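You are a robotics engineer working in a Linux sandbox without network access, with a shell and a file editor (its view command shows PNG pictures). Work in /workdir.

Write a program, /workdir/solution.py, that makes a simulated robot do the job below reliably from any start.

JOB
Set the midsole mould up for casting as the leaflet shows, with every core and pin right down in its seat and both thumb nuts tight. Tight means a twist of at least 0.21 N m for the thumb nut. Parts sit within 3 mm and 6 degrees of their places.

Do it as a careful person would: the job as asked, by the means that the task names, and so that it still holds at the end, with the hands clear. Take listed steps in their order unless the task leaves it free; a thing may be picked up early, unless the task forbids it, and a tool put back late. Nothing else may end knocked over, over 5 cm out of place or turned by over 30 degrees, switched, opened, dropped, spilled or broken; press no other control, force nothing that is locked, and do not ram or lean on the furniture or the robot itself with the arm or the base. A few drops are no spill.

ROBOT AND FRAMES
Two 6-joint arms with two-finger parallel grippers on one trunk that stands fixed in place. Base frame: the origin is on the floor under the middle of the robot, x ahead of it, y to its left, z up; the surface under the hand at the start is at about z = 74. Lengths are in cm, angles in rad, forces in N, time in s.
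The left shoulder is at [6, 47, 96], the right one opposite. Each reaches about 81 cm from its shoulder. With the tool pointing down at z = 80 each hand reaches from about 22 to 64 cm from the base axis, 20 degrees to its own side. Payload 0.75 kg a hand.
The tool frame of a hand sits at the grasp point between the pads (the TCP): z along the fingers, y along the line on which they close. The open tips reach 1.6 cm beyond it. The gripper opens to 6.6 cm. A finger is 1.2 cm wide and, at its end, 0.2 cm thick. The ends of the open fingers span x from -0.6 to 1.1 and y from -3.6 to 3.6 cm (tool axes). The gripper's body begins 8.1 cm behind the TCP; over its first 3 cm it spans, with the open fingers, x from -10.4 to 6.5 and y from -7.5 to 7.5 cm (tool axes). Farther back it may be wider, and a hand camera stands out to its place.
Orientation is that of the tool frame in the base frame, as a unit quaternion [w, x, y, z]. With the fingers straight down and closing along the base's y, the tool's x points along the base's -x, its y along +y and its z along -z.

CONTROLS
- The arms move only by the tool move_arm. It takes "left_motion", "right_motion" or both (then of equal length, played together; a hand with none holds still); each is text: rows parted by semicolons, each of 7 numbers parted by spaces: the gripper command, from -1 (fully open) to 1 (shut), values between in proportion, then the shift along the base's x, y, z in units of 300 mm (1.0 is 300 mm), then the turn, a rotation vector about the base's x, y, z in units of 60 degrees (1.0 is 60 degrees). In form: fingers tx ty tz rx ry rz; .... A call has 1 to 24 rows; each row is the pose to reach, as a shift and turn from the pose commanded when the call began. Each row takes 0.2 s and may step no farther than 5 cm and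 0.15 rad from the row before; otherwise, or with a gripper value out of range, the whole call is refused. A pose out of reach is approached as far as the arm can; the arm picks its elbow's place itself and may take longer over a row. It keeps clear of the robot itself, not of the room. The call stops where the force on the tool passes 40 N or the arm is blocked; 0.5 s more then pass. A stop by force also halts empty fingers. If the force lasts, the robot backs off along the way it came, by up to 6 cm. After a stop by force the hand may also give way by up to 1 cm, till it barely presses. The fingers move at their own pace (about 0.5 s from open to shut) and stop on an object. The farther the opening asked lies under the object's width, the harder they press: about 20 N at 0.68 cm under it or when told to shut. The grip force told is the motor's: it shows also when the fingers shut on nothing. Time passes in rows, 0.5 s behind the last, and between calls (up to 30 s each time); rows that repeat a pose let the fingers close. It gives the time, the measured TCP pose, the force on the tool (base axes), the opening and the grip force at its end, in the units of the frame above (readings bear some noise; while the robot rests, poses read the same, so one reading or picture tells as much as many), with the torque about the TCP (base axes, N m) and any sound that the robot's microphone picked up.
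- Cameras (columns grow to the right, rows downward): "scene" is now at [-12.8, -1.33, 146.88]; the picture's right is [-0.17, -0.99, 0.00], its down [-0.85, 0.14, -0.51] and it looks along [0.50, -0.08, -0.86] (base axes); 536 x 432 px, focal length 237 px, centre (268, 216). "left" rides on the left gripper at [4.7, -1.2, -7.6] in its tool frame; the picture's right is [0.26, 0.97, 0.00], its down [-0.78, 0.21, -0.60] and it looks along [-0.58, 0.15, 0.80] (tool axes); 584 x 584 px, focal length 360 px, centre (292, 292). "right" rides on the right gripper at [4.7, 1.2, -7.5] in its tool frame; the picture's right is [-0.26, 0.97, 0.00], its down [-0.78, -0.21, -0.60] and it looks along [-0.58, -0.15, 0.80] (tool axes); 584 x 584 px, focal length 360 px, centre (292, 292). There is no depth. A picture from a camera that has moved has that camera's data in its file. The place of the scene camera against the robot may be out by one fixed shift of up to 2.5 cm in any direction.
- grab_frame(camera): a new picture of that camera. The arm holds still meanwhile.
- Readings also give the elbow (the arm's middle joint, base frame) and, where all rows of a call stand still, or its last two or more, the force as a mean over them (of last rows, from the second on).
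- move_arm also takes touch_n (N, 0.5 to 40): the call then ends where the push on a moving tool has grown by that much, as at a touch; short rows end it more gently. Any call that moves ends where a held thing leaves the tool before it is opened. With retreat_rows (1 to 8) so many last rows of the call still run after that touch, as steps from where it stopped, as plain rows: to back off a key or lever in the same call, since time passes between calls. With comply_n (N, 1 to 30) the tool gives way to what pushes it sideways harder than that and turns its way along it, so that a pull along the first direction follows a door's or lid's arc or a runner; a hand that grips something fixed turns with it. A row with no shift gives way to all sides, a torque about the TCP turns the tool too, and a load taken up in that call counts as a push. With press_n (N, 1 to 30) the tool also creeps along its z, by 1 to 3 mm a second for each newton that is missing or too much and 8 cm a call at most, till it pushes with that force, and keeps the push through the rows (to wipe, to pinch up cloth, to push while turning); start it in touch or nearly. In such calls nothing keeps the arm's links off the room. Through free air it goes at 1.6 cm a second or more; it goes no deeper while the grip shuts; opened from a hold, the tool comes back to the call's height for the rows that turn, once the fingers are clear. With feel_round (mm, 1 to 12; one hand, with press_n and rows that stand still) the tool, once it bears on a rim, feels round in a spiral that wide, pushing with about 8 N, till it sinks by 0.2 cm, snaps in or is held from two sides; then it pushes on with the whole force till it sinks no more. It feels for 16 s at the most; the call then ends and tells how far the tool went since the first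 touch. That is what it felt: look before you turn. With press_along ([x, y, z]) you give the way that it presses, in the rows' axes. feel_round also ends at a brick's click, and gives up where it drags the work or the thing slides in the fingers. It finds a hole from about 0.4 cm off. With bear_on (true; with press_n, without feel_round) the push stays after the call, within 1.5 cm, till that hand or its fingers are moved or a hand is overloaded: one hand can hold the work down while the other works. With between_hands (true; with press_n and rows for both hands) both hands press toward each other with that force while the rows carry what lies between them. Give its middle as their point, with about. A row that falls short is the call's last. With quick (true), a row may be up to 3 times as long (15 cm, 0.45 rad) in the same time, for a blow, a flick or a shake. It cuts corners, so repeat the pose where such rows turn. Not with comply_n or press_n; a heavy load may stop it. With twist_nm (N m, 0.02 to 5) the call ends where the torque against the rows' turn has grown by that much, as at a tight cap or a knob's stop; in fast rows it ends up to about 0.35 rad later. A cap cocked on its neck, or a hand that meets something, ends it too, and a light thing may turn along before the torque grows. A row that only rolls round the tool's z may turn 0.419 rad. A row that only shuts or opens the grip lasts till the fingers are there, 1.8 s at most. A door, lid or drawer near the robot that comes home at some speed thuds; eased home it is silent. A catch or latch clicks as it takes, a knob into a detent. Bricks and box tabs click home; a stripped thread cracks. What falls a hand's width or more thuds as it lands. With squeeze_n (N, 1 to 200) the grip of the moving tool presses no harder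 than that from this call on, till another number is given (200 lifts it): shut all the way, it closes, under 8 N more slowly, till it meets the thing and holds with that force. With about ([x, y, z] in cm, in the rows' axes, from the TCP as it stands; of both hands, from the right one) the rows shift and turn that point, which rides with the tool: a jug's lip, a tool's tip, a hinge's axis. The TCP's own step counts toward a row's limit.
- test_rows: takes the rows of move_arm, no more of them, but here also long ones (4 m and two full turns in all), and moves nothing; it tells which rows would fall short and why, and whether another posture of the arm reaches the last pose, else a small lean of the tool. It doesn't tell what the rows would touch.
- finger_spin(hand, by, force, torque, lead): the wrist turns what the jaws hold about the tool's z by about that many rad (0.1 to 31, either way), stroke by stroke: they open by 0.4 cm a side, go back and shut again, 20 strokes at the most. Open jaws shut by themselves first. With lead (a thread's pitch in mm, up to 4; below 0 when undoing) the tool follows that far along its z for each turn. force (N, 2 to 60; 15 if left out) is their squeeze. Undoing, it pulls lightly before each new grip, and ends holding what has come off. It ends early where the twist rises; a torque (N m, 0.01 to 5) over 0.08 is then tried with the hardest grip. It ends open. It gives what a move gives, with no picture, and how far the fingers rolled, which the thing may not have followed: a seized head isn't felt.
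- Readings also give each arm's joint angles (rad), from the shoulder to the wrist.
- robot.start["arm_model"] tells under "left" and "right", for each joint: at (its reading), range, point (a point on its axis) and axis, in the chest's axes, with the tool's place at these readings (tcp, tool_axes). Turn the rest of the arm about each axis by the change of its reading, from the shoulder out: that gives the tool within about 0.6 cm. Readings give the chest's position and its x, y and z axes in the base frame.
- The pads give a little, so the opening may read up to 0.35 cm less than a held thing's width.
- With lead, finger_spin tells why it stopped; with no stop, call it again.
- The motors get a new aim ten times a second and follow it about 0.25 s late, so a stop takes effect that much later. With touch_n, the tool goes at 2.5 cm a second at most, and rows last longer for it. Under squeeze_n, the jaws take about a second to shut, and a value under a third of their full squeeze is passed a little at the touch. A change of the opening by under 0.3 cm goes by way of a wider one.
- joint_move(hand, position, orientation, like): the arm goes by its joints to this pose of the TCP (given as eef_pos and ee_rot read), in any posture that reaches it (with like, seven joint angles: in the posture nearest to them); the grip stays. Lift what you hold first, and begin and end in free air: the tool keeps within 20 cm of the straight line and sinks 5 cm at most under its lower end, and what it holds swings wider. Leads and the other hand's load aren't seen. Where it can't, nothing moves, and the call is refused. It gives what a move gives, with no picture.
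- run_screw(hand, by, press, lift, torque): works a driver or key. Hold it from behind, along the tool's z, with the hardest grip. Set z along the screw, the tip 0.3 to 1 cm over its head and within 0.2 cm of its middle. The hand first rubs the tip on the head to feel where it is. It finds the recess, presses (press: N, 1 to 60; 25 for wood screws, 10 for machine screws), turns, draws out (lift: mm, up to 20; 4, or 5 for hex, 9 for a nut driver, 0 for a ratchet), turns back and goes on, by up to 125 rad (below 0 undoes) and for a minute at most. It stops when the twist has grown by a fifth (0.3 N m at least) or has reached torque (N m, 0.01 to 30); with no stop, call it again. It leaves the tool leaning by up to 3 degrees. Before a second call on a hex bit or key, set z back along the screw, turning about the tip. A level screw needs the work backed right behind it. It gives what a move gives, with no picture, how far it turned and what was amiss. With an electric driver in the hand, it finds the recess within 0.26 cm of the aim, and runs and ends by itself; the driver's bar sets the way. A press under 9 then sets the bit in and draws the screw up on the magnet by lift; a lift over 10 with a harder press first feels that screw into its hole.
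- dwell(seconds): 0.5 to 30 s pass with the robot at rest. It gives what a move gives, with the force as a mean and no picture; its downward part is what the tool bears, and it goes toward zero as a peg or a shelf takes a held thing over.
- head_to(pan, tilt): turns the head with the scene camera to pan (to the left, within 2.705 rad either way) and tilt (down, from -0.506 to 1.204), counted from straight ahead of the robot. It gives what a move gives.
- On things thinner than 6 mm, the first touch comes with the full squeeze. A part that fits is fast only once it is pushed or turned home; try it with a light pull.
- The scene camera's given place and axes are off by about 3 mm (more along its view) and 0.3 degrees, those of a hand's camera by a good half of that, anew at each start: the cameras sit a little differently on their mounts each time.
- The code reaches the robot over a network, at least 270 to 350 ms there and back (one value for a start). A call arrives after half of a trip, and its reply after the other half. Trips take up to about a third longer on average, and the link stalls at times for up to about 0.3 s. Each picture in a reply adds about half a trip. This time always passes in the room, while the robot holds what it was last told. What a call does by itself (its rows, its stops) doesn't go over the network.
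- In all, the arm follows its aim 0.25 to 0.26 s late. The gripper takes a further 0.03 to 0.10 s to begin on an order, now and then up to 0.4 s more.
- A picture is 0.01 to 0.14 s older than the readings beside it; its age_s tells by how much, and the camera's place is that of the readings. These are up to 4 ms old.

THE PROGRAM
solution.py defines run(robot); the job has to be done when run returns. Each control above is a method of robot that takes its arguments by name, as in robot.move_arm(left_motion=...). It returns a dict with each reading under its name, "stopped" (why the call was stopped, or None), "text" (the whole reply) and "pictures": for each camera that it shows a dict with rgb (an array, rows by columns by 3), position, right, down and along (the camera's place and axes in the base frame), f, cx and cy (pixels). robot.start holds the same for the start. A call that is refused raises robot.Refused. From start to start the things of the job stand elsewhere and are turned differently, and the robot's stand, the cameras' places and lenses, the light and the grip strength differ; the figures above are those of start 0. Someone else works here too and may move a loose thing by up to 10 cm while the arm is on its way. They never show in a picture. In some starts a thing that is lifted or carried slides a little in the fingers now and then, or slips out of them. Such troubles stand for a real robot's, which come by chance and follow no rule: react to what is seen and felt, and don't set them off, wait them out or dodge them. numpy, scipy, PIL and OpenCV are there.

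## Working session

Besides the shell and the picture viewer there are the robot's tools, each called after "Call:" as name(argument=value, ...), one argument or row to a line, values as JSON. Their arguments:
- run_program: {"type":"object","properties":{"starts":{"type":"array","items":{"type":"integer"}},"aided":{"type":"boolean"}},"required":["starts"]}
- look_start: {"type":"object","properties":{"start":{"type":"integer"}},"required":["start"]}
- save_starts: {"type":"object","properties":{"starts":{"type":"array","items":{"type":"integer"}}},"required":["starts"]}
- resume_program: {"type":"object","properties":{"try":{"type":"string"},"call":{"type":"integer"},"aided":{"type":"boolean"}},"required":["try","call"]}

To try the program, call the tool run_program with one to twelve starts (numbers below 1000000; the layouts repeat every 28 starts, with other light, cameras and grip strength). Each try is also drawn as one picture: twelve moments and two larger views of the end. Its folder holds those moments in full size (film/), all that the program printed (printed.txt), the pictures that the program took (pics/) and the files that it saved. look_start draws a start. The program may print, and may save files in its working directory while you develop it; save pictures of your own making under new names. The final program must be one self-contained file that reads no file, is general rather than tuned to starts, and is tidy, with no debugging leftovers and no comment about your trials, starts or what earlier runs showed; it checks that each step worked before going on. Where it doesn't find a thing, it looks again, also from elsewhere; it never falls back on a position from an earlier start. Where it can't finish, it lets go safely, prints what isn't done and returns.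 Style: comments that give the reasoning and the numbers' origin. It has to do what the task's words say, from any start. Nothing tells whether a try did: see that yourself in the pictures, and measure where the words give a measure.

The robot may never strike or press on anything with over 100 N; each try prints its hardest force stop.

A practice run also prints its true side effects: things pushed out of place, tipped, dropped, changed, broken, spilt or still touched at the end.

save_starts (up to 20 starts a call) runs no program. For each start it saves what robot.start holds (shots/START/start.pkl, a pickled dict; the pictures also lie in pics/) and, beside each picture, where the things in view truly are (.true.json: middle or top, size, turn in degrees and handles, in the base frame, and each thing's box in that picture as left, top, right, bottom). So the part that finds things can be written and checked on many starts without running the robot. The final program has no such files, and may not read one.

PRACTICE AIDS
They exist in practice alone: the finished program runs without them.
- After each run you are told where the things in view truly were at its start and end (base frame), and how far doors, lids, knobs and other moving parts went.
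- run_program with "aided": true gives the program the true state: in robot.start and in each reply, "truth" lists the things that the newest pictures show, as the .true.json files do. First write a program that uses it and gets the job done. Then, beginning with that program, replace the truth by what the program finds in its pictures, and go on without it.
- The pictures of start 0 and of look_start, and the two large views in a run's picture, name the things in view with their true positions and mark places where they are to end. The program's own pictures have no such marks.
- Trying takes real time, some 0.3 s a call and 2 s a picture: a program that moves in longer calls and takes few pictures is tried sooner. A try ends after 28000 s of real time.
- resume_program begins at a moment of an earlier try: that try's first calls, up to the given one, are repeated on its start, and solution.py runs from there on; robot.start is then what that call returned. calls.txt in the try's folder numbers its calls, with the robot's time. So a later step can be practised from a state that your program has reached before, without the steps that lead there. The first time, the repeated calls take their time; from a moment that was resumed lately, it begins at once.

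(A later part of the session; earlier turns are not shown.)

```bash
cd /workdir; cat src/50_bench.py src/25_parts.py dev/dbg.py dev/build.py dev/lib.py dev/ed.py
```

```text
# ---------------------------------------------------------------- what is where

class Part:
    def __init__(self, kind, T, vague=False, racked=False):
        self.kind, self.T, self.racked = kind, T, racked
        self.vague = vague          # not yet made out from near by
        self.loose = True           # neither in a hand nor in its seat
        self.yaw_doubt = 0.3
        self.looks = 0              # how often it was looked at in vain
        self.missed = []            # the tool's poses in which it couldn't be taken

    @property
    def middle(self):
        return apply(self.T, self.kind.body.middle)

    @property
    def doubtful(self):
        """A patch of colour on top of the mould is mostly a reflection."""
        return self.kind in LUMPS.values() and self.T[2, 3] > BENCH + 1

    def doubt(self):
        """Has the part made out anew before it is handled."""
        self.loose, self.vague, self.looks = True, True, 1

    @property
    def hulls(self):
        return [hull.at(self.T) for hull in self.kind.hulls]


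def resting(T, centre, shift, height, lean, yaw):
    """A covariance for a shape at T from doubts along and about the bench's axes through a centre."""
    A = adjoint(inv(T) @ pose(centre))
    return A @ spread(shift, shift, height, lean, lean, yaw) @ A.T


def scattered(T, reach, step, yaws=(0.0,)):
    offsets = np.arange(-reach, reach + 1e-6, step)
    return [pose((x, y, 0)) @ pose(T[:3, 3], rotm(UP * yaw) @ T[:3, :3]) for x in offsets for y in offsets for yaw in yaws]


def levelled(T, height):
    return upright((*T[:2, 3], height), yaw_of(T))


class Bench:
    """All that is known of the things on the bench."""

    def __init__(self):
        self.mould = self.rack = self.leaflet = self.top = None
        self.rack_known = False     # from near by
        self.parts = []

    def solids(self, without=None, block=(MOULD_BLOCK,)):
        return ([solid.at(self.mould) for solid in [*block, MOULD_BASE, *STUD_SOLIDS]] +
                [RACK_BLOCK.at(self.rack), RACK_TABS.at(self.rack), LEAFLET_WEDGE.at(self.leaflet)] +
                [hull for part in self.parts if part is not without and not part.doubtful for hull in part.hulls])

    def screens(self, part):
        """What may hide a part. Bodies that it would stand in are left out, but for those with holes for it."""
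        return [solid for solid in self.solids(part, MOULD_PIECES) if solid.radius > 5 or solid.gap(part.middle) > 0.7]

    def surfaces(self, without=None, block=(MOULD_BLOCK,)):
        """The bodies that are wide enough for a part to lie on."""
        return [solid for solid in self.solids(without, block) if 5 < solid.radius < 20]

    def level_under(self, point, without=None):
        tops = [(solid.points[:, 2].max(), solid) for solid in self.surfaces(without)]
        level = max([BENCH] + [top for top, solid in tops if solid.gap(np.r_[point[:2], top - 0.1]) < 0])
        x, y, _ = apply(inv(self.mould), point)
        if level < self.mould[2, 3] + 0.1 and cv2.pointPolygonTest(CAVITY_OUTLINE, (x, y), False) > 0:
            return self.mould[2, 3] + FLOOR
        return level

    def bears(self, points):
        """Whether the bench's top lies under all these points."""
        cells = np.round((np.atleast_2d(points)[:, :2] - View.GRID[0, 0]) / 0.4).astype(int)
        return (cells >= 0).all() and (cells < self.top.shape[::-1]).all() and self.top[cells[:, 1], cells[:, 0]].all()

    # ---- from the head's camera

    @staticmethod
    def locate(view, shape, level, height, taken):
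        """The places where a large flat thing seems to lie, other than those taken; the likeliest first."""
        fits = []
        for T in view.search(shape, level, height):
            for start in (T, T @ upright((0, 0, 0), np.pi)):
                if all(apart(start, other) > 9 for other in taken):
                    fits.append(view.fit(shape, start, spread(1, 1, 0.3, 0.005, 0.005, 0.06), rounds=((3, 0.8),) * 3))
        return sorted((fit for fit in fits if fit.share > 0.35), key=lambda fit: -fit.score)

    def lay_out(self, view, wrong):
        """Finds the mould, the bench's outline, the leaflet and the rack; tells whether mould and rack were there.
        The mould isn't looked for at the places known to be wrong."""
        moulds = self.locate(view, mould_edges, 0, BENCH + MOULD_HEIGHT, wrong)
        plates = self.locate(view, PLATE.edges, PLATE_THICKNESS, BENCH, [])
        if not moulds:
            return False

        def with_plate(mould):
            """Mould and plate look alike from afar, so they are given out together."""
            return mould.score + max([0] + [plate.score for plate in plates if apart(plate.T, mould.T) > 9])

        self.mould = levelled(max(moulds, key=with_plate).T, BENCH + MOULD_HEIGHT)
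        # The bench is the piece of its colour round the mould, with the holes filled that the things make in it.
        # Its legs are darker.
        green = view.from_above(view.hue("bench").astype(np.uint8), BENCH) > 0
        light = view.from_above(view.blurred(0.9)[..., 1], BENCH)
        near = np.linalg.norm(View.GRID - self.mould[:2, 3], axis=-1) < 25
        if not (green & near).any():
            return False
        green &= light > 0.7 * np.median(light[green & near])
        _, pieces = cv2.connectedComponents(cv2.morphologyEx(green.astype(np.uint8), cv2.MORPH_OPEN, np.ones((7, 7))))
        piece = np.isin(pieces, pieces[near & (pieces > 0)]).astype(np.uint8)
        top = cv2.fillConvexPoly(np.zeros_like(piece), cv2.convexHull(cv2.findNonZero(piece)), 1)
        self.top = cv2.erode(top, np.ones((7, 7))) > 0
        # The leaflet faces the robot from behind the mould. Unseen, it is taken to stand as near as it could.
        behind = upright((self.mould[0, 3] + 8, self.mould[1, 3], BENCH), -np.pi / 2)
        poses = [T for T in scattered(behind, 24, 1.0, np.arange(-0.4, 0.41, 0.05)) if T[0, 3] >= behind[0, 3] - 1]
        fits = [view.fit(lambda eye: LEAFLET_EDGES, T, spread(1, 1, 0.5, 0.02, 0.005, 0.05), rounds=View.NARROW)
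                for T in view.best_of(lambda eye: LEAFLET_EDGES, poses, 1.5, 5, 3.0)]
        best = max(fits, key=lambda fit: fit.count)
        self.leaflet = levelled(best.T, BENCH) if best.share > 0.5 else behind
        return self.find_rack(view)

    def find_rack(self, view):
        """The black rack is told from the black hands by the crowd of red heads at one end of it."""
        height = BENCH + RACK_HEIGHT
        heads = [view.on_level(pixel, height + 0.9) for pixel, _ in view.patches(view.hue("red"), 2)]
        heads = np.array([head for head in heads if self.bears(head) and
                          np.isinf(LEAFLET_WEDGE.at(self.leaflet).hit(view.camera[:3, 3], head - view.camera[:3, 3]))])
        if len(heads) < 2:
            return False
        close = np.linalg.norm(heads - heads[:, None], axis=-1) < 9.5
        crowd = heads[close[close.sum(1).argmax()]].mean(0)
        among = pose(-np.mean([place for kind, place in RACK_PLACES if kind is PIN], axis=0) * (1, 1, 0))
        fits = []
        for yaw in np.arange(0, 6.28, np.pi / 4):
            poses = scattered(upright((*crowd[:2], height), yaw), 2.0, 0.5, np.arange(-0.4, 0.41, 0.05)) @ among
            fits += [view.fit(rack_edges, T, spread(1, 1, 0.3, 0.005, 0.005, 0.06), rounds=View.NARROW)
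                     for T in view.best_of(rack_edges, poses, 1.2, 2, 1.5)]
        best = max(fits, key=lambda fit: fit.count)
        if best.share < 0.35:
            return False
        self.rack = levelled(best.T, height)
        self.parts = [Part(kind, self.rack @ pose(place), racked=True) for kind, place in RACK_PLACES]
        return True

    def move_rack(self, T):
        for part in self.parts:
            if part.racked:
                part.T = T @ inv(self.rack) @ part.T
        self.rack = T

    def find_plate(self, view):
        for fit in self.locate(view, PLATE.edges, PLATE_THICKNESS, BENCH, [self.mould, self.rack])[:1]:
            self.parts = [part for part in self.parts if part.kind is not PLATE]
            self.parts.append(Part(PLATE, levelled(fit.T, BENCH), vague=True))

    # ---- small parts

    def shows(self, view, points, without=None):
        """Which of these points a picture shows in the open."""
        pixels, depth = view.project(points), apply(inv(view.camera), points)[:, 2]
        view.depth = view.hand
        shown = view.inside(pixels, 25) & view.in_sight(pixels, depth) & (depth > 5)
        for solid in self.solids(without):
            shown &= ~solid.hides(points, view.camera[:3, 3], 0.3) | (solid.gap(points) < 0.3)
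        return shown

    def shows_part(self, view, part):
        crown = 0.4 * np.array([(0, 0, 1), (1, 0, 1), (-1, 0, 1), (0, 1, 1), (0, -1, 1)])
        return apart(view.camera, part.T) < 40 and self.shows(view, part.middle + crown, part).all()

    def ground(self, view, pixel):
        """The point that a patch of colour stands for, and the level under it; None for the leaflet's pictures and
        for what lies off the bench."""
        eye, end = view.camera[:3, 3], view.on_level(pixel, BENCH)
        share = min([1.0] + [solid.hit(eye, end - eye, 0.3) for solid in self.surfaces()])
        board = LEAFLET_WEDGE.at(self.leaflet).hit(eye, end - eye, 0.5)
        if board < share and (1 - board) * (eye[2] - BENCH) > 2.8:
            return None
        level = self.level_under(eye + share * (end - eye))
        point = view.on_level(pixel, level + 0.9)
        return (point, level) if self.bears(point) else None

    def notice(self, view):
        """Drops the loose parts that a picture shows to be gone, and adds those that have turned up."""
        eye = view.camera[:3, 3]
        for hue in ("red", "brass", "blue", "green"):
            patches = view.patches(view.hue(hue))

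            def belongs(pixel, part):
                """The head's camera may be 2 cm off, that of a hand a few mm."""
                distance = np.linalg.norm(part.middle - eye)
                ray = unit(view.camera[:3, :3] @ view.rays(pixel))
                leeway = 0.02 * distance + (1.5 if part.vague else 0.0)
                return np.linalg.norm(np.cross(ray, part.middle - eye)) < part.kind.body.radius * 0.8 + leeway

            for part in [part for part in self.parts if part.kind.hue == hue and part.loose]:
                if self.shows_part(view, part) and not any(belongs(pixel, part) for pixel, _ in patches):
                    self.parts.remove(part)
            for pixel, area in sorted(patches, key=lambda patch: -patch[1]):
                owners = [part for part in self.parts if part.kind.hue == hue and belongs(pixel, part)]
                ground = self.ground(view, pixel) if all(part.vague for part in owners) else None
                if ground is None:
                    continue
                point, level = ground
                if not 0.5 < area * (apply(inv(view.camera), point)[2] / view.f) ** 2 < 20:
                    continue
                lump = Part(LUMPS[hue], upright((*point[:2], level)), vague=True)
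                for owner in owners:
                    self.parts.remove(owner)
                    lump.looks, lump.missed = max(lump.looks, owner.looks), lump.missed + owner.missed
                plain = level == BENCH and apart(view.camera, lump.T) < 30 and self.shows_part(view, lump)
                self.parts.append(plain and self.identify(view, hue, pixel) or lump)

    def notice_guide(self, view, points):
        """Bare steel has no colour to go by, so a guide pin's outline is tried all round the points that are shown."""
        view.blocked_by(self.solids(block=MOULD_PIECES))
        places = np.array([T for point in points for T in scattered(pose(point - UP), 1.44, 0.32)])
        turns = [upright((0, 0, 0), yaw) @ rest for rest in GUIDE.rests
                 for yaw in np.arange(0, 0.1 if rest[2, 2] > 0.5 else np.pi, np.pi / 16)]
        fits = [view.fit(GUIDE.edges, T, resting(T, apply(T, GUIDE.body.middle), 0.5, 1.0, 0.15, 0.2))
                for turn in turns for T in view.best_of(GUIDE.edges, places @ turn, 2.5, 3, 1.5)]
        known = [part.middle for part in self.parts if part.kind is GUIDE]
        fits = [fit for fit in fits if fit.share > 0.55 and fit.count > 35 and
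                all(np.linalg.norm(apply(fit.T, GUIDE.body.middle) - middle) > 1.5 for middle in known)]
        if fits:
            self.parts.append(Part(GUIDE, max(fits, key=lambda fit: fit.score).T, vague=True))

    def likeness(self, view, kind, fit, mask):
        """From 0 to 1: how well a fit's edges lie, and how well it covers the patch of its colour."""
        cover = view.cover([solid.at(fit.T) for solid in ([kind.body] if kind is PIN else kind.solids)])
        near = cv2.dilate(cover.astype(np.uint8), np.ones((25, 25))) > 0
        return (fit.share + (cover & mask).sum() / ((cover | mask & near).sum() + 1)) / 2

    def identify(self, view, hue, pixel):
        """The part that a patch of colour is, if it clearly stands upright on the bench. One picture can't tell more."""
        view.blocked_by(self.surfaces(block=MOULD_PIECES))
        best, most = None, 0.72
        for kind in (kind for kind in COLOURED if kind.hue == hue):
            for turn in kind.restings:
                middle = turn @ kind.body.middle
                centre = view.on_level(pixel, BENCH + middle[2] - (kind.points @ turn[2]).min())
                T = pose(centre - middle, turn)
                fit = view.fit(kind.edges, T, resting(T, centre, 0.5, 0.04, 0.005, 0.3), rounds=View.WIDE[1:])
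                likeness = self.likeness(view, kind, fit, view.hue(hue)) - 0.03 * (turn[2, 2] < 0.9)
                if likeness > most:
                    best, most = Part(kind, fit.T) if turn[2, 2] > 0.9 else None, likeness
        return best

    def guesses(self, views, masks, lump):
        """Kinds and poses to try for something vague."""
        if lump.kind is GUIDE:
            # It may lean on something, or have dropped straight into a hole.
            places = np.array([raised(T, height) for T in scattered(pose(lump.middle), 1.5, 0.3)
                               for height in np.arange(-4, 2.1, 0.4)])
            across = unit(np.cross(lump.T[:3, 2] + (0.01, 0, 0), UP))
            turns = [pose(rotation=rotm(across * lean)) @ pose(-lump.middle) @ lump.T for lean in np.arange(-0.6, 0.7, 0.2)]
            return [(GUIDE, T) for turn in turns for T in views[0].best_of(GUIDE.edges, places @ turn, 3.0, 3, 0.5, views[1:])]
        # Its middle is where the lines of sight to its patches meet.
        weight, pull = 0.01 * np.eye(3), 0.01 * lump.middle
        for view, mask in zip(views, masks):
            eye = view.camera[:3, 3]
            rays = [unit(view.camera[:3, :3] @ view.rays(pixel)) for pixel, _ in view.patches(mask, 150)]
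            offs = [np.linalg.norm(np.cross(ray, lump.middle - eye)) for ray in rays]
< truncated lines 269-369 >
... (outline[:, 2] < (self.neck + self.height) / 2) & (np.abs(outline[:, 5]) < 0.7)
        outline[lower, 12] *= frontal(outline[lower])
        rim = facing(self.rim, eye, -1.0)
        crease = frontal(rim) > 0.3
        rim[:, 9:12], rim[:, 13] = np.where(crease[:, None], 0.5, self.colour), crease | steel
        rim[:, 12] = 0.6
        return np.vstack([outline[outline[:, 12] > 0.05], stem, rim, self.marks])


class Plate(Kind):
    def edges(self, eye):
        return np.vstack([unhidden(PLATE_TOP, eye, [PLATE_HANDLE], 0.1),
                          facing(HANDLE_FOOT, eye, 0.5), facing(HANDLE_TOP, eye, -0.5)])


def oval_core(name, hue, a, b):
    """Both ends are chamfered by 0.1 over 0.24."""
    angle = np.arange(48) * np.pi / 24
    body = Solid(np.vstack([np.c_[(a - less) * np.cos(angle), (b - less) * np.sin(angle), np.full(48, z)]
                            for less, z in ((0.1, 0.0), (0.0, 0.25), (0.0, 1.97), (0.11, 2.2))]))
    return Kind(name, hue, body, (1.5, 1.1), ring(0, 0, 2.2, a - 0.11, b - 0.11, 56, -1), period=np.pi,
                rests=("upright", "lying"), play=0.12)


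ARCH = Kind("arch core", "brass", box((-1.28, 1.28), (-0.68, 0.68), (0.02, 1.28)), (1.1,),
            frame((-1.25, 1.25), (-0.65, 0.65), 1.3, 0.15, -1), period=np.pi)
BALL = oval_core("ball core", "green", 1.49, 1.39)
HEEL = oval_core("heel core", "blue", 1.285, 1.09)
GUIDE = Kind("guide pin", "steel", lathe([(0.4, 0.0), (0.6, 0.38), (0.6, 4.02), (0.4, 4.4)], sides=32), (3.3, 2.6),
             ring(0, 0, 4.4, 0.4, None, 18, -1), marks=ring(0, 0, 4.4, 0.4, None, 24, -1), rests=("lying", "upright"),
             play=0.16)
PLATE = Plate("cover plate", "steel", PLATE_HANDLE, (2.3,), stem=PLATE_SLAB, period=2 * np.pi, play=0.22)
NUT = Kind("thumb nut", "brass", lathe([(1.465, 0.5), (1.465, 1.5)]), (1.15, 0.85), ring(0, 0, 1.5, 1.465, None, 48, -1),
           lathe([(0.8, 0.0), (0.8, 0.5)], sides=16), ring(0, 0, 1.5, 0.42, count=24),
           rests=("upright", "upside down", "lying"))
PIN = Kind("core pin", "red", lathe([(0.63, 2.15), (0.63, 3.37), (0.52, 3.48)], sides=32), (3.0, 2.7, 2.35),
           ring(0, 0, 3.48, 0.52, None, 20, -1), lathe([(0.08, 0.0), (0.25, 0.35), (0.25, 2.15)], sides=16),
           rests=("lying", "upside down"), play=0.16)
BUSH = Kind("sprue bush", "brass", lathe([(1.1, 0.85), (1.1, 2.2)]), (1.75, 1.35), ring(0, 0, 2.2, 1.1, None, 40, -1),
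            lathe([(0.5, 0.0), (0.5, 0.85)], sides=16), ring(0, 0, 2.2, 0.5, count=24),
            rests=("upright", "upside down", "lying"))
THREAD = 0.77               # how high a nut stands over the plate when it is just set on its stud
PITCH = 0.125
COLOURED = [ARCH, BALL, HEEL, NUT, PIN, BUSH]

# What a patch of colour stands for until it has been seen from near by.
LUMPS = {hue: Kind("something " + hue, hue, lathe([(1.3, 0.0), (1.3, 2.0)], sides=8)) for hue in MIXES}

# The rack's frame lies in the middle of its top face, with x toward the end that holds the guide pins.
RACK_HEIGHT = 2.4
RACK_BLOCK = box((-9.8, 9.8), (-4.4, 4.4), (-RACK_HEIGHT, 0.0))
RACK_TABS = box((-11.8, 11.8), (-1.0, 1.0), (-RACK_HEIGHT, -1.7))
RACK_PLACES = ([(PIN, (x, y, -PIN.neck)) for x in (-7.6, -3.8, 0.0) for y in (-2.2, 2.2)] +
               [(GUIDE, (x, y, -1.6)) for x, y in ((7.6, -2.2), (7.6, 2.2), (3.8, 2.2))])
RACK_TOP = frame((-9.8, 9.8), (-4.4, 4.4), 0, 0.4)
RACK_CREASE = frame((-9.8, 9.8), (-4.4, 4.4), 0, 0.4, -1, weight=0.5)
RACK_FOOT = frame((-9.8, 9.8), (-4.4, 4.4), -RACK_HEIGHT, 0.5, weight=0.7)
RACK_HOLE = ring(3.8, -2.2, 0, 0.55, count=24)


def rack_edges(eye):
    return np.vstack([facing(RACK_TOP, eye, -0.01), facing(RACK_FOOT, eye, 2.0), facing(RACK_CREASE, eye, -2.0),
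                      RACK_HOLE])
# ---- development only: tracing
import time as _time
_T = []; _S = {}
def _tr(*a):
    r = _S['robot']; _T.append('%4d %5.0f ' % (r.n, r.log[-1]['out'].get('t', 0)) + ' '.join(str(x) for x in a))
    if _S.get('echo'): print(_T[-1])
def _true(kind, p):
    ts = _S['robot'].things(kind.name)
    if not ts: return ''
    t = min(ts, key=lambda t: np.linalg.norm(np.array(t['centre']) - p)); return 'TRUE %s y%d t%d' % (t['centre'], t['yaw'], t['tilt'])
def _wrap(cls, name, after=None, before=None):
    old = getattr(cls, name)
    def new(self, *a, **k):
        ctx = before(self, *a, **k) if before else None
        try: out = old(self, *a, **k)
        except Setback as e:
            if not hasattr(e, 'told'): e.told = 1; _tr('SETBACK in', name, ':', str(e)[:150])
            raise
        if after: after(self, out, ctx, *a, **k)
        return out
    setattr(cls, name, new)
def _mm(v): return np.round(np.array(v) * 10, 1)
def _desc(arm, T): return 'tilt%.2f az%.2f st%.1f' % (-np.arcsin(T[2, 0]), np.arctan2(-T[0, 1], T[1, 1]), arm.strain(arm.joints_for(T)))
def _keep(view, what, T):
    _S['robot'].log[view.n].setdefault('fits', []).append((what, inv(view.camera) @ T)); _S['robot'].log[view.n]['depth'] = view.hand.astype(np.float16)
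_fit = View.fit
def _fit2(self, shape, *a, **k):
    f = _fit(self, shape, *a, **k); f.shape = shape; self.fits = getattr(self, 'fits', []) + [f]; return f
View.fit = _fit2
def _best(view, shape, since=0):
    fs = [f for f in getattr(view, 'fits', [])[since:] if f.shape == shape]
    f = max(fs, key=lambda f: f.score) if fs else None
    return '%.2f/%d' % (f.share, f.count) if f else '-'
def _looked(s, v, c): v.n = _S['robot'].n
_wrap(Arm, 'look', _looked)
_wrap(Arm, 'learn', lambda s, o, c, view, fit, real, *a: (_tr('   learn', s.side[0], 'rack' if fit.shape is rack_edges else 'mould', '%.2f/%d' % (fit.share, fit.count), 'innov', _mm(c), 'rest', _mm((fit.T - real)[:3, 3])),
      _keep(view, 'rack' if fit.shape is rack_edges else 'mould' if fit.shape is mould_edges else 'cover plate', fit.T)), lambda s, view, fit, real, *a: (fit.T - real)[:3, 3])
_wrap(Arm, 'measure_mount', lambda s, o, c, v: _tr('   mount', s.mounted, _mm((s.mount - s.given_mount)[:3, 3])))
_wrap(Arm, 'settle', lambda s, o, c, point, goal, *a: _tr('   settle', _mm(c[1] - goal), '->', _mm(apply(s.tool, point) - goal), _S['robot'].n - c[0], 'F', s.force), lambda s, point, *a: (_S['robot'].n, apply(s.tool, point)))
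_wrap(Arm, 'shift', lambda s, o, c, point, *goals, **k: k.get('bear') and _tr('   push' if len(goals) < 4 else '   circle', _mm(apply(s.tool, point) - goals[-1]), 'goal z %.2f' % goals[-1][2], 'F', s.force, 'w', s.width, _true(s.load.kind, apply(s.tool, point)) if s.load else ''))
_wrap(Arm, 'grip', lambda s, o, c, w: w == 0 and _tr('   shut', s.width, s.reading[s.side + '_gripper_force']))
_wrap(Arm, 'send')
_wrap(Arm, 'follow', lambda s, o, c, *a, **k: k.get('bear') and _tr('   turn', 'w', s.width, 'T', s.torque, 'F', s.force, (s.reading['stopped'] or '')[:20], _true(NUT, apply(s.tool, TIP))))
_wrap(Bench, 'measure', lambda s, o, c, view, part, *a: (_tr('   measure', part.kind.name, o, _best(view, part.kind.edges), 'moved', _mm((part.T - c)[:3, 3]), 'at', part.T[:3, 3].round(1), 'yaw %.1f+-%.1f' % (np.degrees(yaw_of(part.T)), np.degrees(part.yaw_doubt)), _true(part.kind, part.middle)), _keep(view, part.kind.name, part.T)), lambda s, view, part, *a: part.T)
def _noticed(s, o, c, view):
    for p in c:
        if p not in s.parts: _tr('   gone', p.kind.name, p.T[:3, 3].round(1))
    for p in s.parts:
        if p not in c:
            _tr('   new', p.kind.name, p.T[:3, 3].round(1), 'yaw %.0f lean %.0f' % (np.degrees(yaw_of(p.T)), np.degrees(lean_of(p.T))), 'ASKEW' if p.askew is not None else '', '' if p.vague else _true(p.kind, p.middle))
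            if not p.vague: _keep(view, p.kind.name, p.T)
_wrap(Bench, 'notice', _noticed, lambda s, view: list(s.parts))
_wrap(Bench, 'lay_out', lambda s, o, c, v, w: _tr('layout', o, *[(T[:3, 3].round(1), round(np.degrees(yaw_of(T)), 1)) for T in (s.mould, s.rack, s.leaflet) if T is not None]))
_wrap(Hands, 'see_load', lambda s, o, c, view: (_tr('   load', _best(view, s.arm.load.kind.edges), 'SLID' if s.arm.gripped is not c else '', 'vs grip', _mm((s.arm.held - c)[:3, 3]), 'lean %.1f yaw %.1f' % (np.degrees(lean_of(s.arm.load.T)), np.degrees(yaw_of(s.arm.load.T))), _true(s.arm.load.kind, s.arm.load.middle)), _keep(view, s.arm.load.kind.name, s.arm.load.T)), lambda s, v: s.arm.gripped)
_wrap(Hands, 'take', None, lambda s, m: _tr('TAKE', m.part.kind.name, m.arm.side, 'cost %.1f' % m.cost, _desc(m.arm, m.part.T @ m.take_turn @ m.grip), '|', _desc(m.arm, m.goal @ m.grip), 'tip', apply(m.grip, TIP).round(1), '' if m.final else 'RELAY %s' % m.goal[:2, 3].round()))
_wrap(Hands, 'insert', lambda s, o, c, g, d: _tr(' inserted'), lambda s, g, d: _tr(' insert at', (inv(s.bench.mould) @ g)[:3, 3].round(1)))
_wrap(Hands, 'view_of', None, lambda s, p, *a: _tr(' view of', np.round(p, 1), a))
_wrap(Job, 'height_in', lambda s, o, c, view, seat: (_tr('   height', seat.kind.name, None if o is None else round(o * 10, 1), _best(view, seat.kind.edges, c), 'yaw %.1f' % np.degrees(yaw_of(inv(s.bench.mould) @ seat.part.T)), _true(seat.kind, seat.part.middle)), _keep(view, seat.kind.name, s.seen @ seat.part.T)), lambda s, view, seat: len(getattr(view, 'fits', [])))
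for _n in ('lay', 'overview', 'calibrate', 'recover', 'tighten', 'wrench', 'sweep', 'confirm', 'find', 'study', 'survey'):
    _wrap(Job, _n, None, (lambda n: lambda s, *a: _tr(' ' + n) if n not in ('find', 'study', 'confirm', 'sweep') else None)(_n))
_run = run
def _job(robot):
    _S['robot'] = robot; t = _time.process_time()
    try: _run(robot)
    finally:
        open('trace.txt', 'w').write('\n'.join(_T) + '\n'); print('calls', robot.n, 'cpu %.0f' % (_time.process_time() - t), 'setbacks', sum('SETBACK' in l for l in _T))
run = spied(_job, REPLAY if 'REPLAY' in globals() else None)
_wrap(Hands, 'sink', lambda s, o, c, t, d: _tr('  sink', s.arm.load.kind.name, o, _S['robot'].n - c), lambda s, t, d: (_tr('  mouth at %.2f floor %.2f' % (t[2] + d, t[2]), 'give', s.arm.give(s.arm.held[:3, 3]).round(2), 'reach %.0f' % s.arm.outreach(s.arm.q)), _S['robot'].n)[1])

_wrap(View, 'oval_yaw', lambda s, o, c, kind, T: _tr('   oval', None if o is None else round(np.degrees(o), 1), 'dist %.1f slant %.2f az %.0f' % (np.linalg.norm(c), np.arccos(-unit(c)[2]), np.degrees(np.arctan2(c[1], c[0]))), _true(kind, T[:3, 3])), lambda s, kind, T: T[:3, 3] + 2.2 * UP - s.camera[:3, 3])
_wrap(Bench, 'triangulate', lambda s, o, c, view, part, d: (_tr('   triang', part.kind.name, o, _best(view, part.kind.edges), 'moved', _mm((part.T - c)[:3, 3]), 'at', part.middle.round(1), 'lean %.0f' % np.degrees(lean_of(part.T)), _true(part.kind, part.middle)), _keep(view, part.kind.name, part.T)), lambda s, view, part, d: part.T)
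"""build.py [dbg [RUN N]]: concatenates src/*.py (+ dev extras) into solution.py"""
import glob,sys
src=''.join(open(f).read() for f in sorted(glob.glob('/workdir/src/*.py')))
if sys.argv[1:]:
    src+='\n\n'+open('/workdir/dev/spy.py').read()
    if sys.argv[2:]: src+='\nREPLAY=(%r,%s)\n'%(sys.argv[2],sys.argv[3])
    for f in sys.argv[1].split(','): src+='\n'+open('/workdir/dev/'+f+'.py').read()
open('/workdir/solution.py','w').write(src)
compile(src,'solution.py','exec'); print(len(src.splitlines()),'lines')
import glob,pickle,json,sys
_src=''.join(open(f).read() for f in sorted(glob.glob('/workdir/src/*.py')))
import os; open('/tmp/all_src%d.py'%os.getpid(),'w').write(_src); os.replace('/tmp/all_src%d.py'%os.getpid(),'/tmp/all_src.py')
exec(compile(_src,'/tmp/all_src.py','exec'))
np.set_printoptions(precision=3,suppress=True,linewidth=200)
def overlay(v,items,crop=None,sc=2,gamma=0.7):
    """items: (shape,T) ; returns upright BGR"""
    im=cv2.resize(np.uint8(255*(np.clip(v.rgb[...,::-1],0,255)/255)**gamma),None,fx=sc,fy=sc,interpolation=cv2.INTER_CUBIC); allp=[]
    for shape,T in items:
        M=inv(v.camera)@T; t=shape(inv(M)[:3,3]); px,n,d=v.lay(M,t); ok=(d>2)&v.inside(px)&v.in_sight(px,d)
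        if ok.sum()==0: continue
        off,w=v.seek(t[ok],px[ok],n[ok],d[ok],2.5,0.9); allp.append(px[ok])
        for u,o,ww in zip(px[ok],off,w): cv2.circle(im,tuple(((u+0.5)*sc*4-2).astype(int)),4,(0,255,0) if abs(o)<1.3 and ww>0.023 else (255,0,255),-1,shift=2)
    if crop and allp:
        c=(np.vstack(allp).min(0)+np.vstack(allp).max(0))/2*sc; im=cv2.getRectSubPix(im,(crop,crop),tuple(map(float,c)))
    return im[::-1,::-1].copy()
def sheet(ims,cols,out='/workdir/view/a.png'):
    ims=list(ims)
    while len(ims)%cols: ims.append(0*ims[0])
    cv2.imwrite(out,np.vstack([np.hstack(ims[i:i+cols]) for i in range(0,len(ims),cols)]))
def load(run):
    return pickle.load(open(sorted(glob.glob('/workdir/runs/'+run+'*'))[0]+'/log.pkl','rb'))
def view_of(e,camera=None):
    k,p=next(iter(e['out']['pictures'].items())); v=View(dict(p,rgb=cv2.imdecode(e['jpg'][k],1)))
    if camera is not None: v.camera=camera
    return v
def zoom(v,p,half=2.4,size=300,gamma=0.7,marks=()):
    c=v.project(np.array(p,float)); r=half*v.f/apply(inv(v.camera),p)[2]; s=size/(2*r)
    A=np.array([[-s,0,size/2+s*c[0]],[0,-s,size/2+s*c[1]]])
    im=cv2.warpAffine(np.uint8(255*(np.clip(v.rgb[...,::-1],0,255)/255)**gamma),A,(size,size),flags=cv2.INTER_CUBIC)
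    for P,col in marks:
        for u in v.project(P): cv2.circle(im,tuple(((A@np.r_[u,1])*4).astype(int)),4,col,-1,shift=2)
    return im
def scatter(x,y,title='',size=280,c=None):
    im=np.full((size,size,3),255,np.uint8); x=np.array(x); y=np.array(y); lx,hx,ly,hy=x.min(),x.max()+1e-9,y.min(),y.max()+1e-9
    P=lambda a,b:(int(10+(a-lx)/(hx-lx)*(size-20)),int(size-15-(b-ly)/(hy-ly)*(size-45)))
    cv2.line(im,P(0,ly),P(0,hy),(200,200,200)); cv2.line(im,P(lx,0),P(hx,0),(200,200,200))
    for i,(a,b) in enumerate(zip(x,y)):
        s=i/len(x) if c is None else c[i]; cv2.circle(im,P(a,b),2,(int(255*(1-s)),0,int(255*s)),-1)
    cv2.putText(im,title,(2,12),0,0.42,(0,0,0)); cv2.putText(im,'x %.1f..%.1f y %.2f..%.2f'%(lx,hx,ly,hy),(2,size-3),0,0.4,(0,90,0)); return im
def state(name):
    K={k.name:k for k in COLOURED+[GUIDE,PLATE]+list(LUMPS.values())}
    class U(pickle.Unpickler):
        def persistent_load(self,p): return None if p[0]=='robot' else K[p[1]] if p[0]=='kind' else K[p[1]].edges
        def find_class(self,m,n): return globals()[n] if m in('__main__','builtins') and n in globals() else super().find_class(m,n)
    return U(open('/tmp/state/%s.pkl'%name,'rb')).load()
_state=state
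def state(name):
    j=_state(name)
    for p in j.bench.parts: p.__dict__.setdefault('missed',[])
    return j
import glob
def sub(prefix,old,new):
    f=glob.glob('/workdir/src/'+prefix+'*.py')[0]; s=open(f).read()
    assert s.count(old)==1,(prefix,s.count(old),old[:80])
    open(f,'w').write(s.replace(old,new))
def block(prefix,first,nxt,new):
    """replace from the line starting with `first` up to (not including) `nxt`"""
    f=glob.glob('/workdir/src/'+prefix+'*.py')[0]; s=open(f).read()
    assert s.count(first)==1,(prefix,s.count(first),first)
    a=s.index(first); b=len(s) if nxt is None else s.index(nxt,a+1)
    open(f,'w').write(s[:a]+new+s[b:])
```

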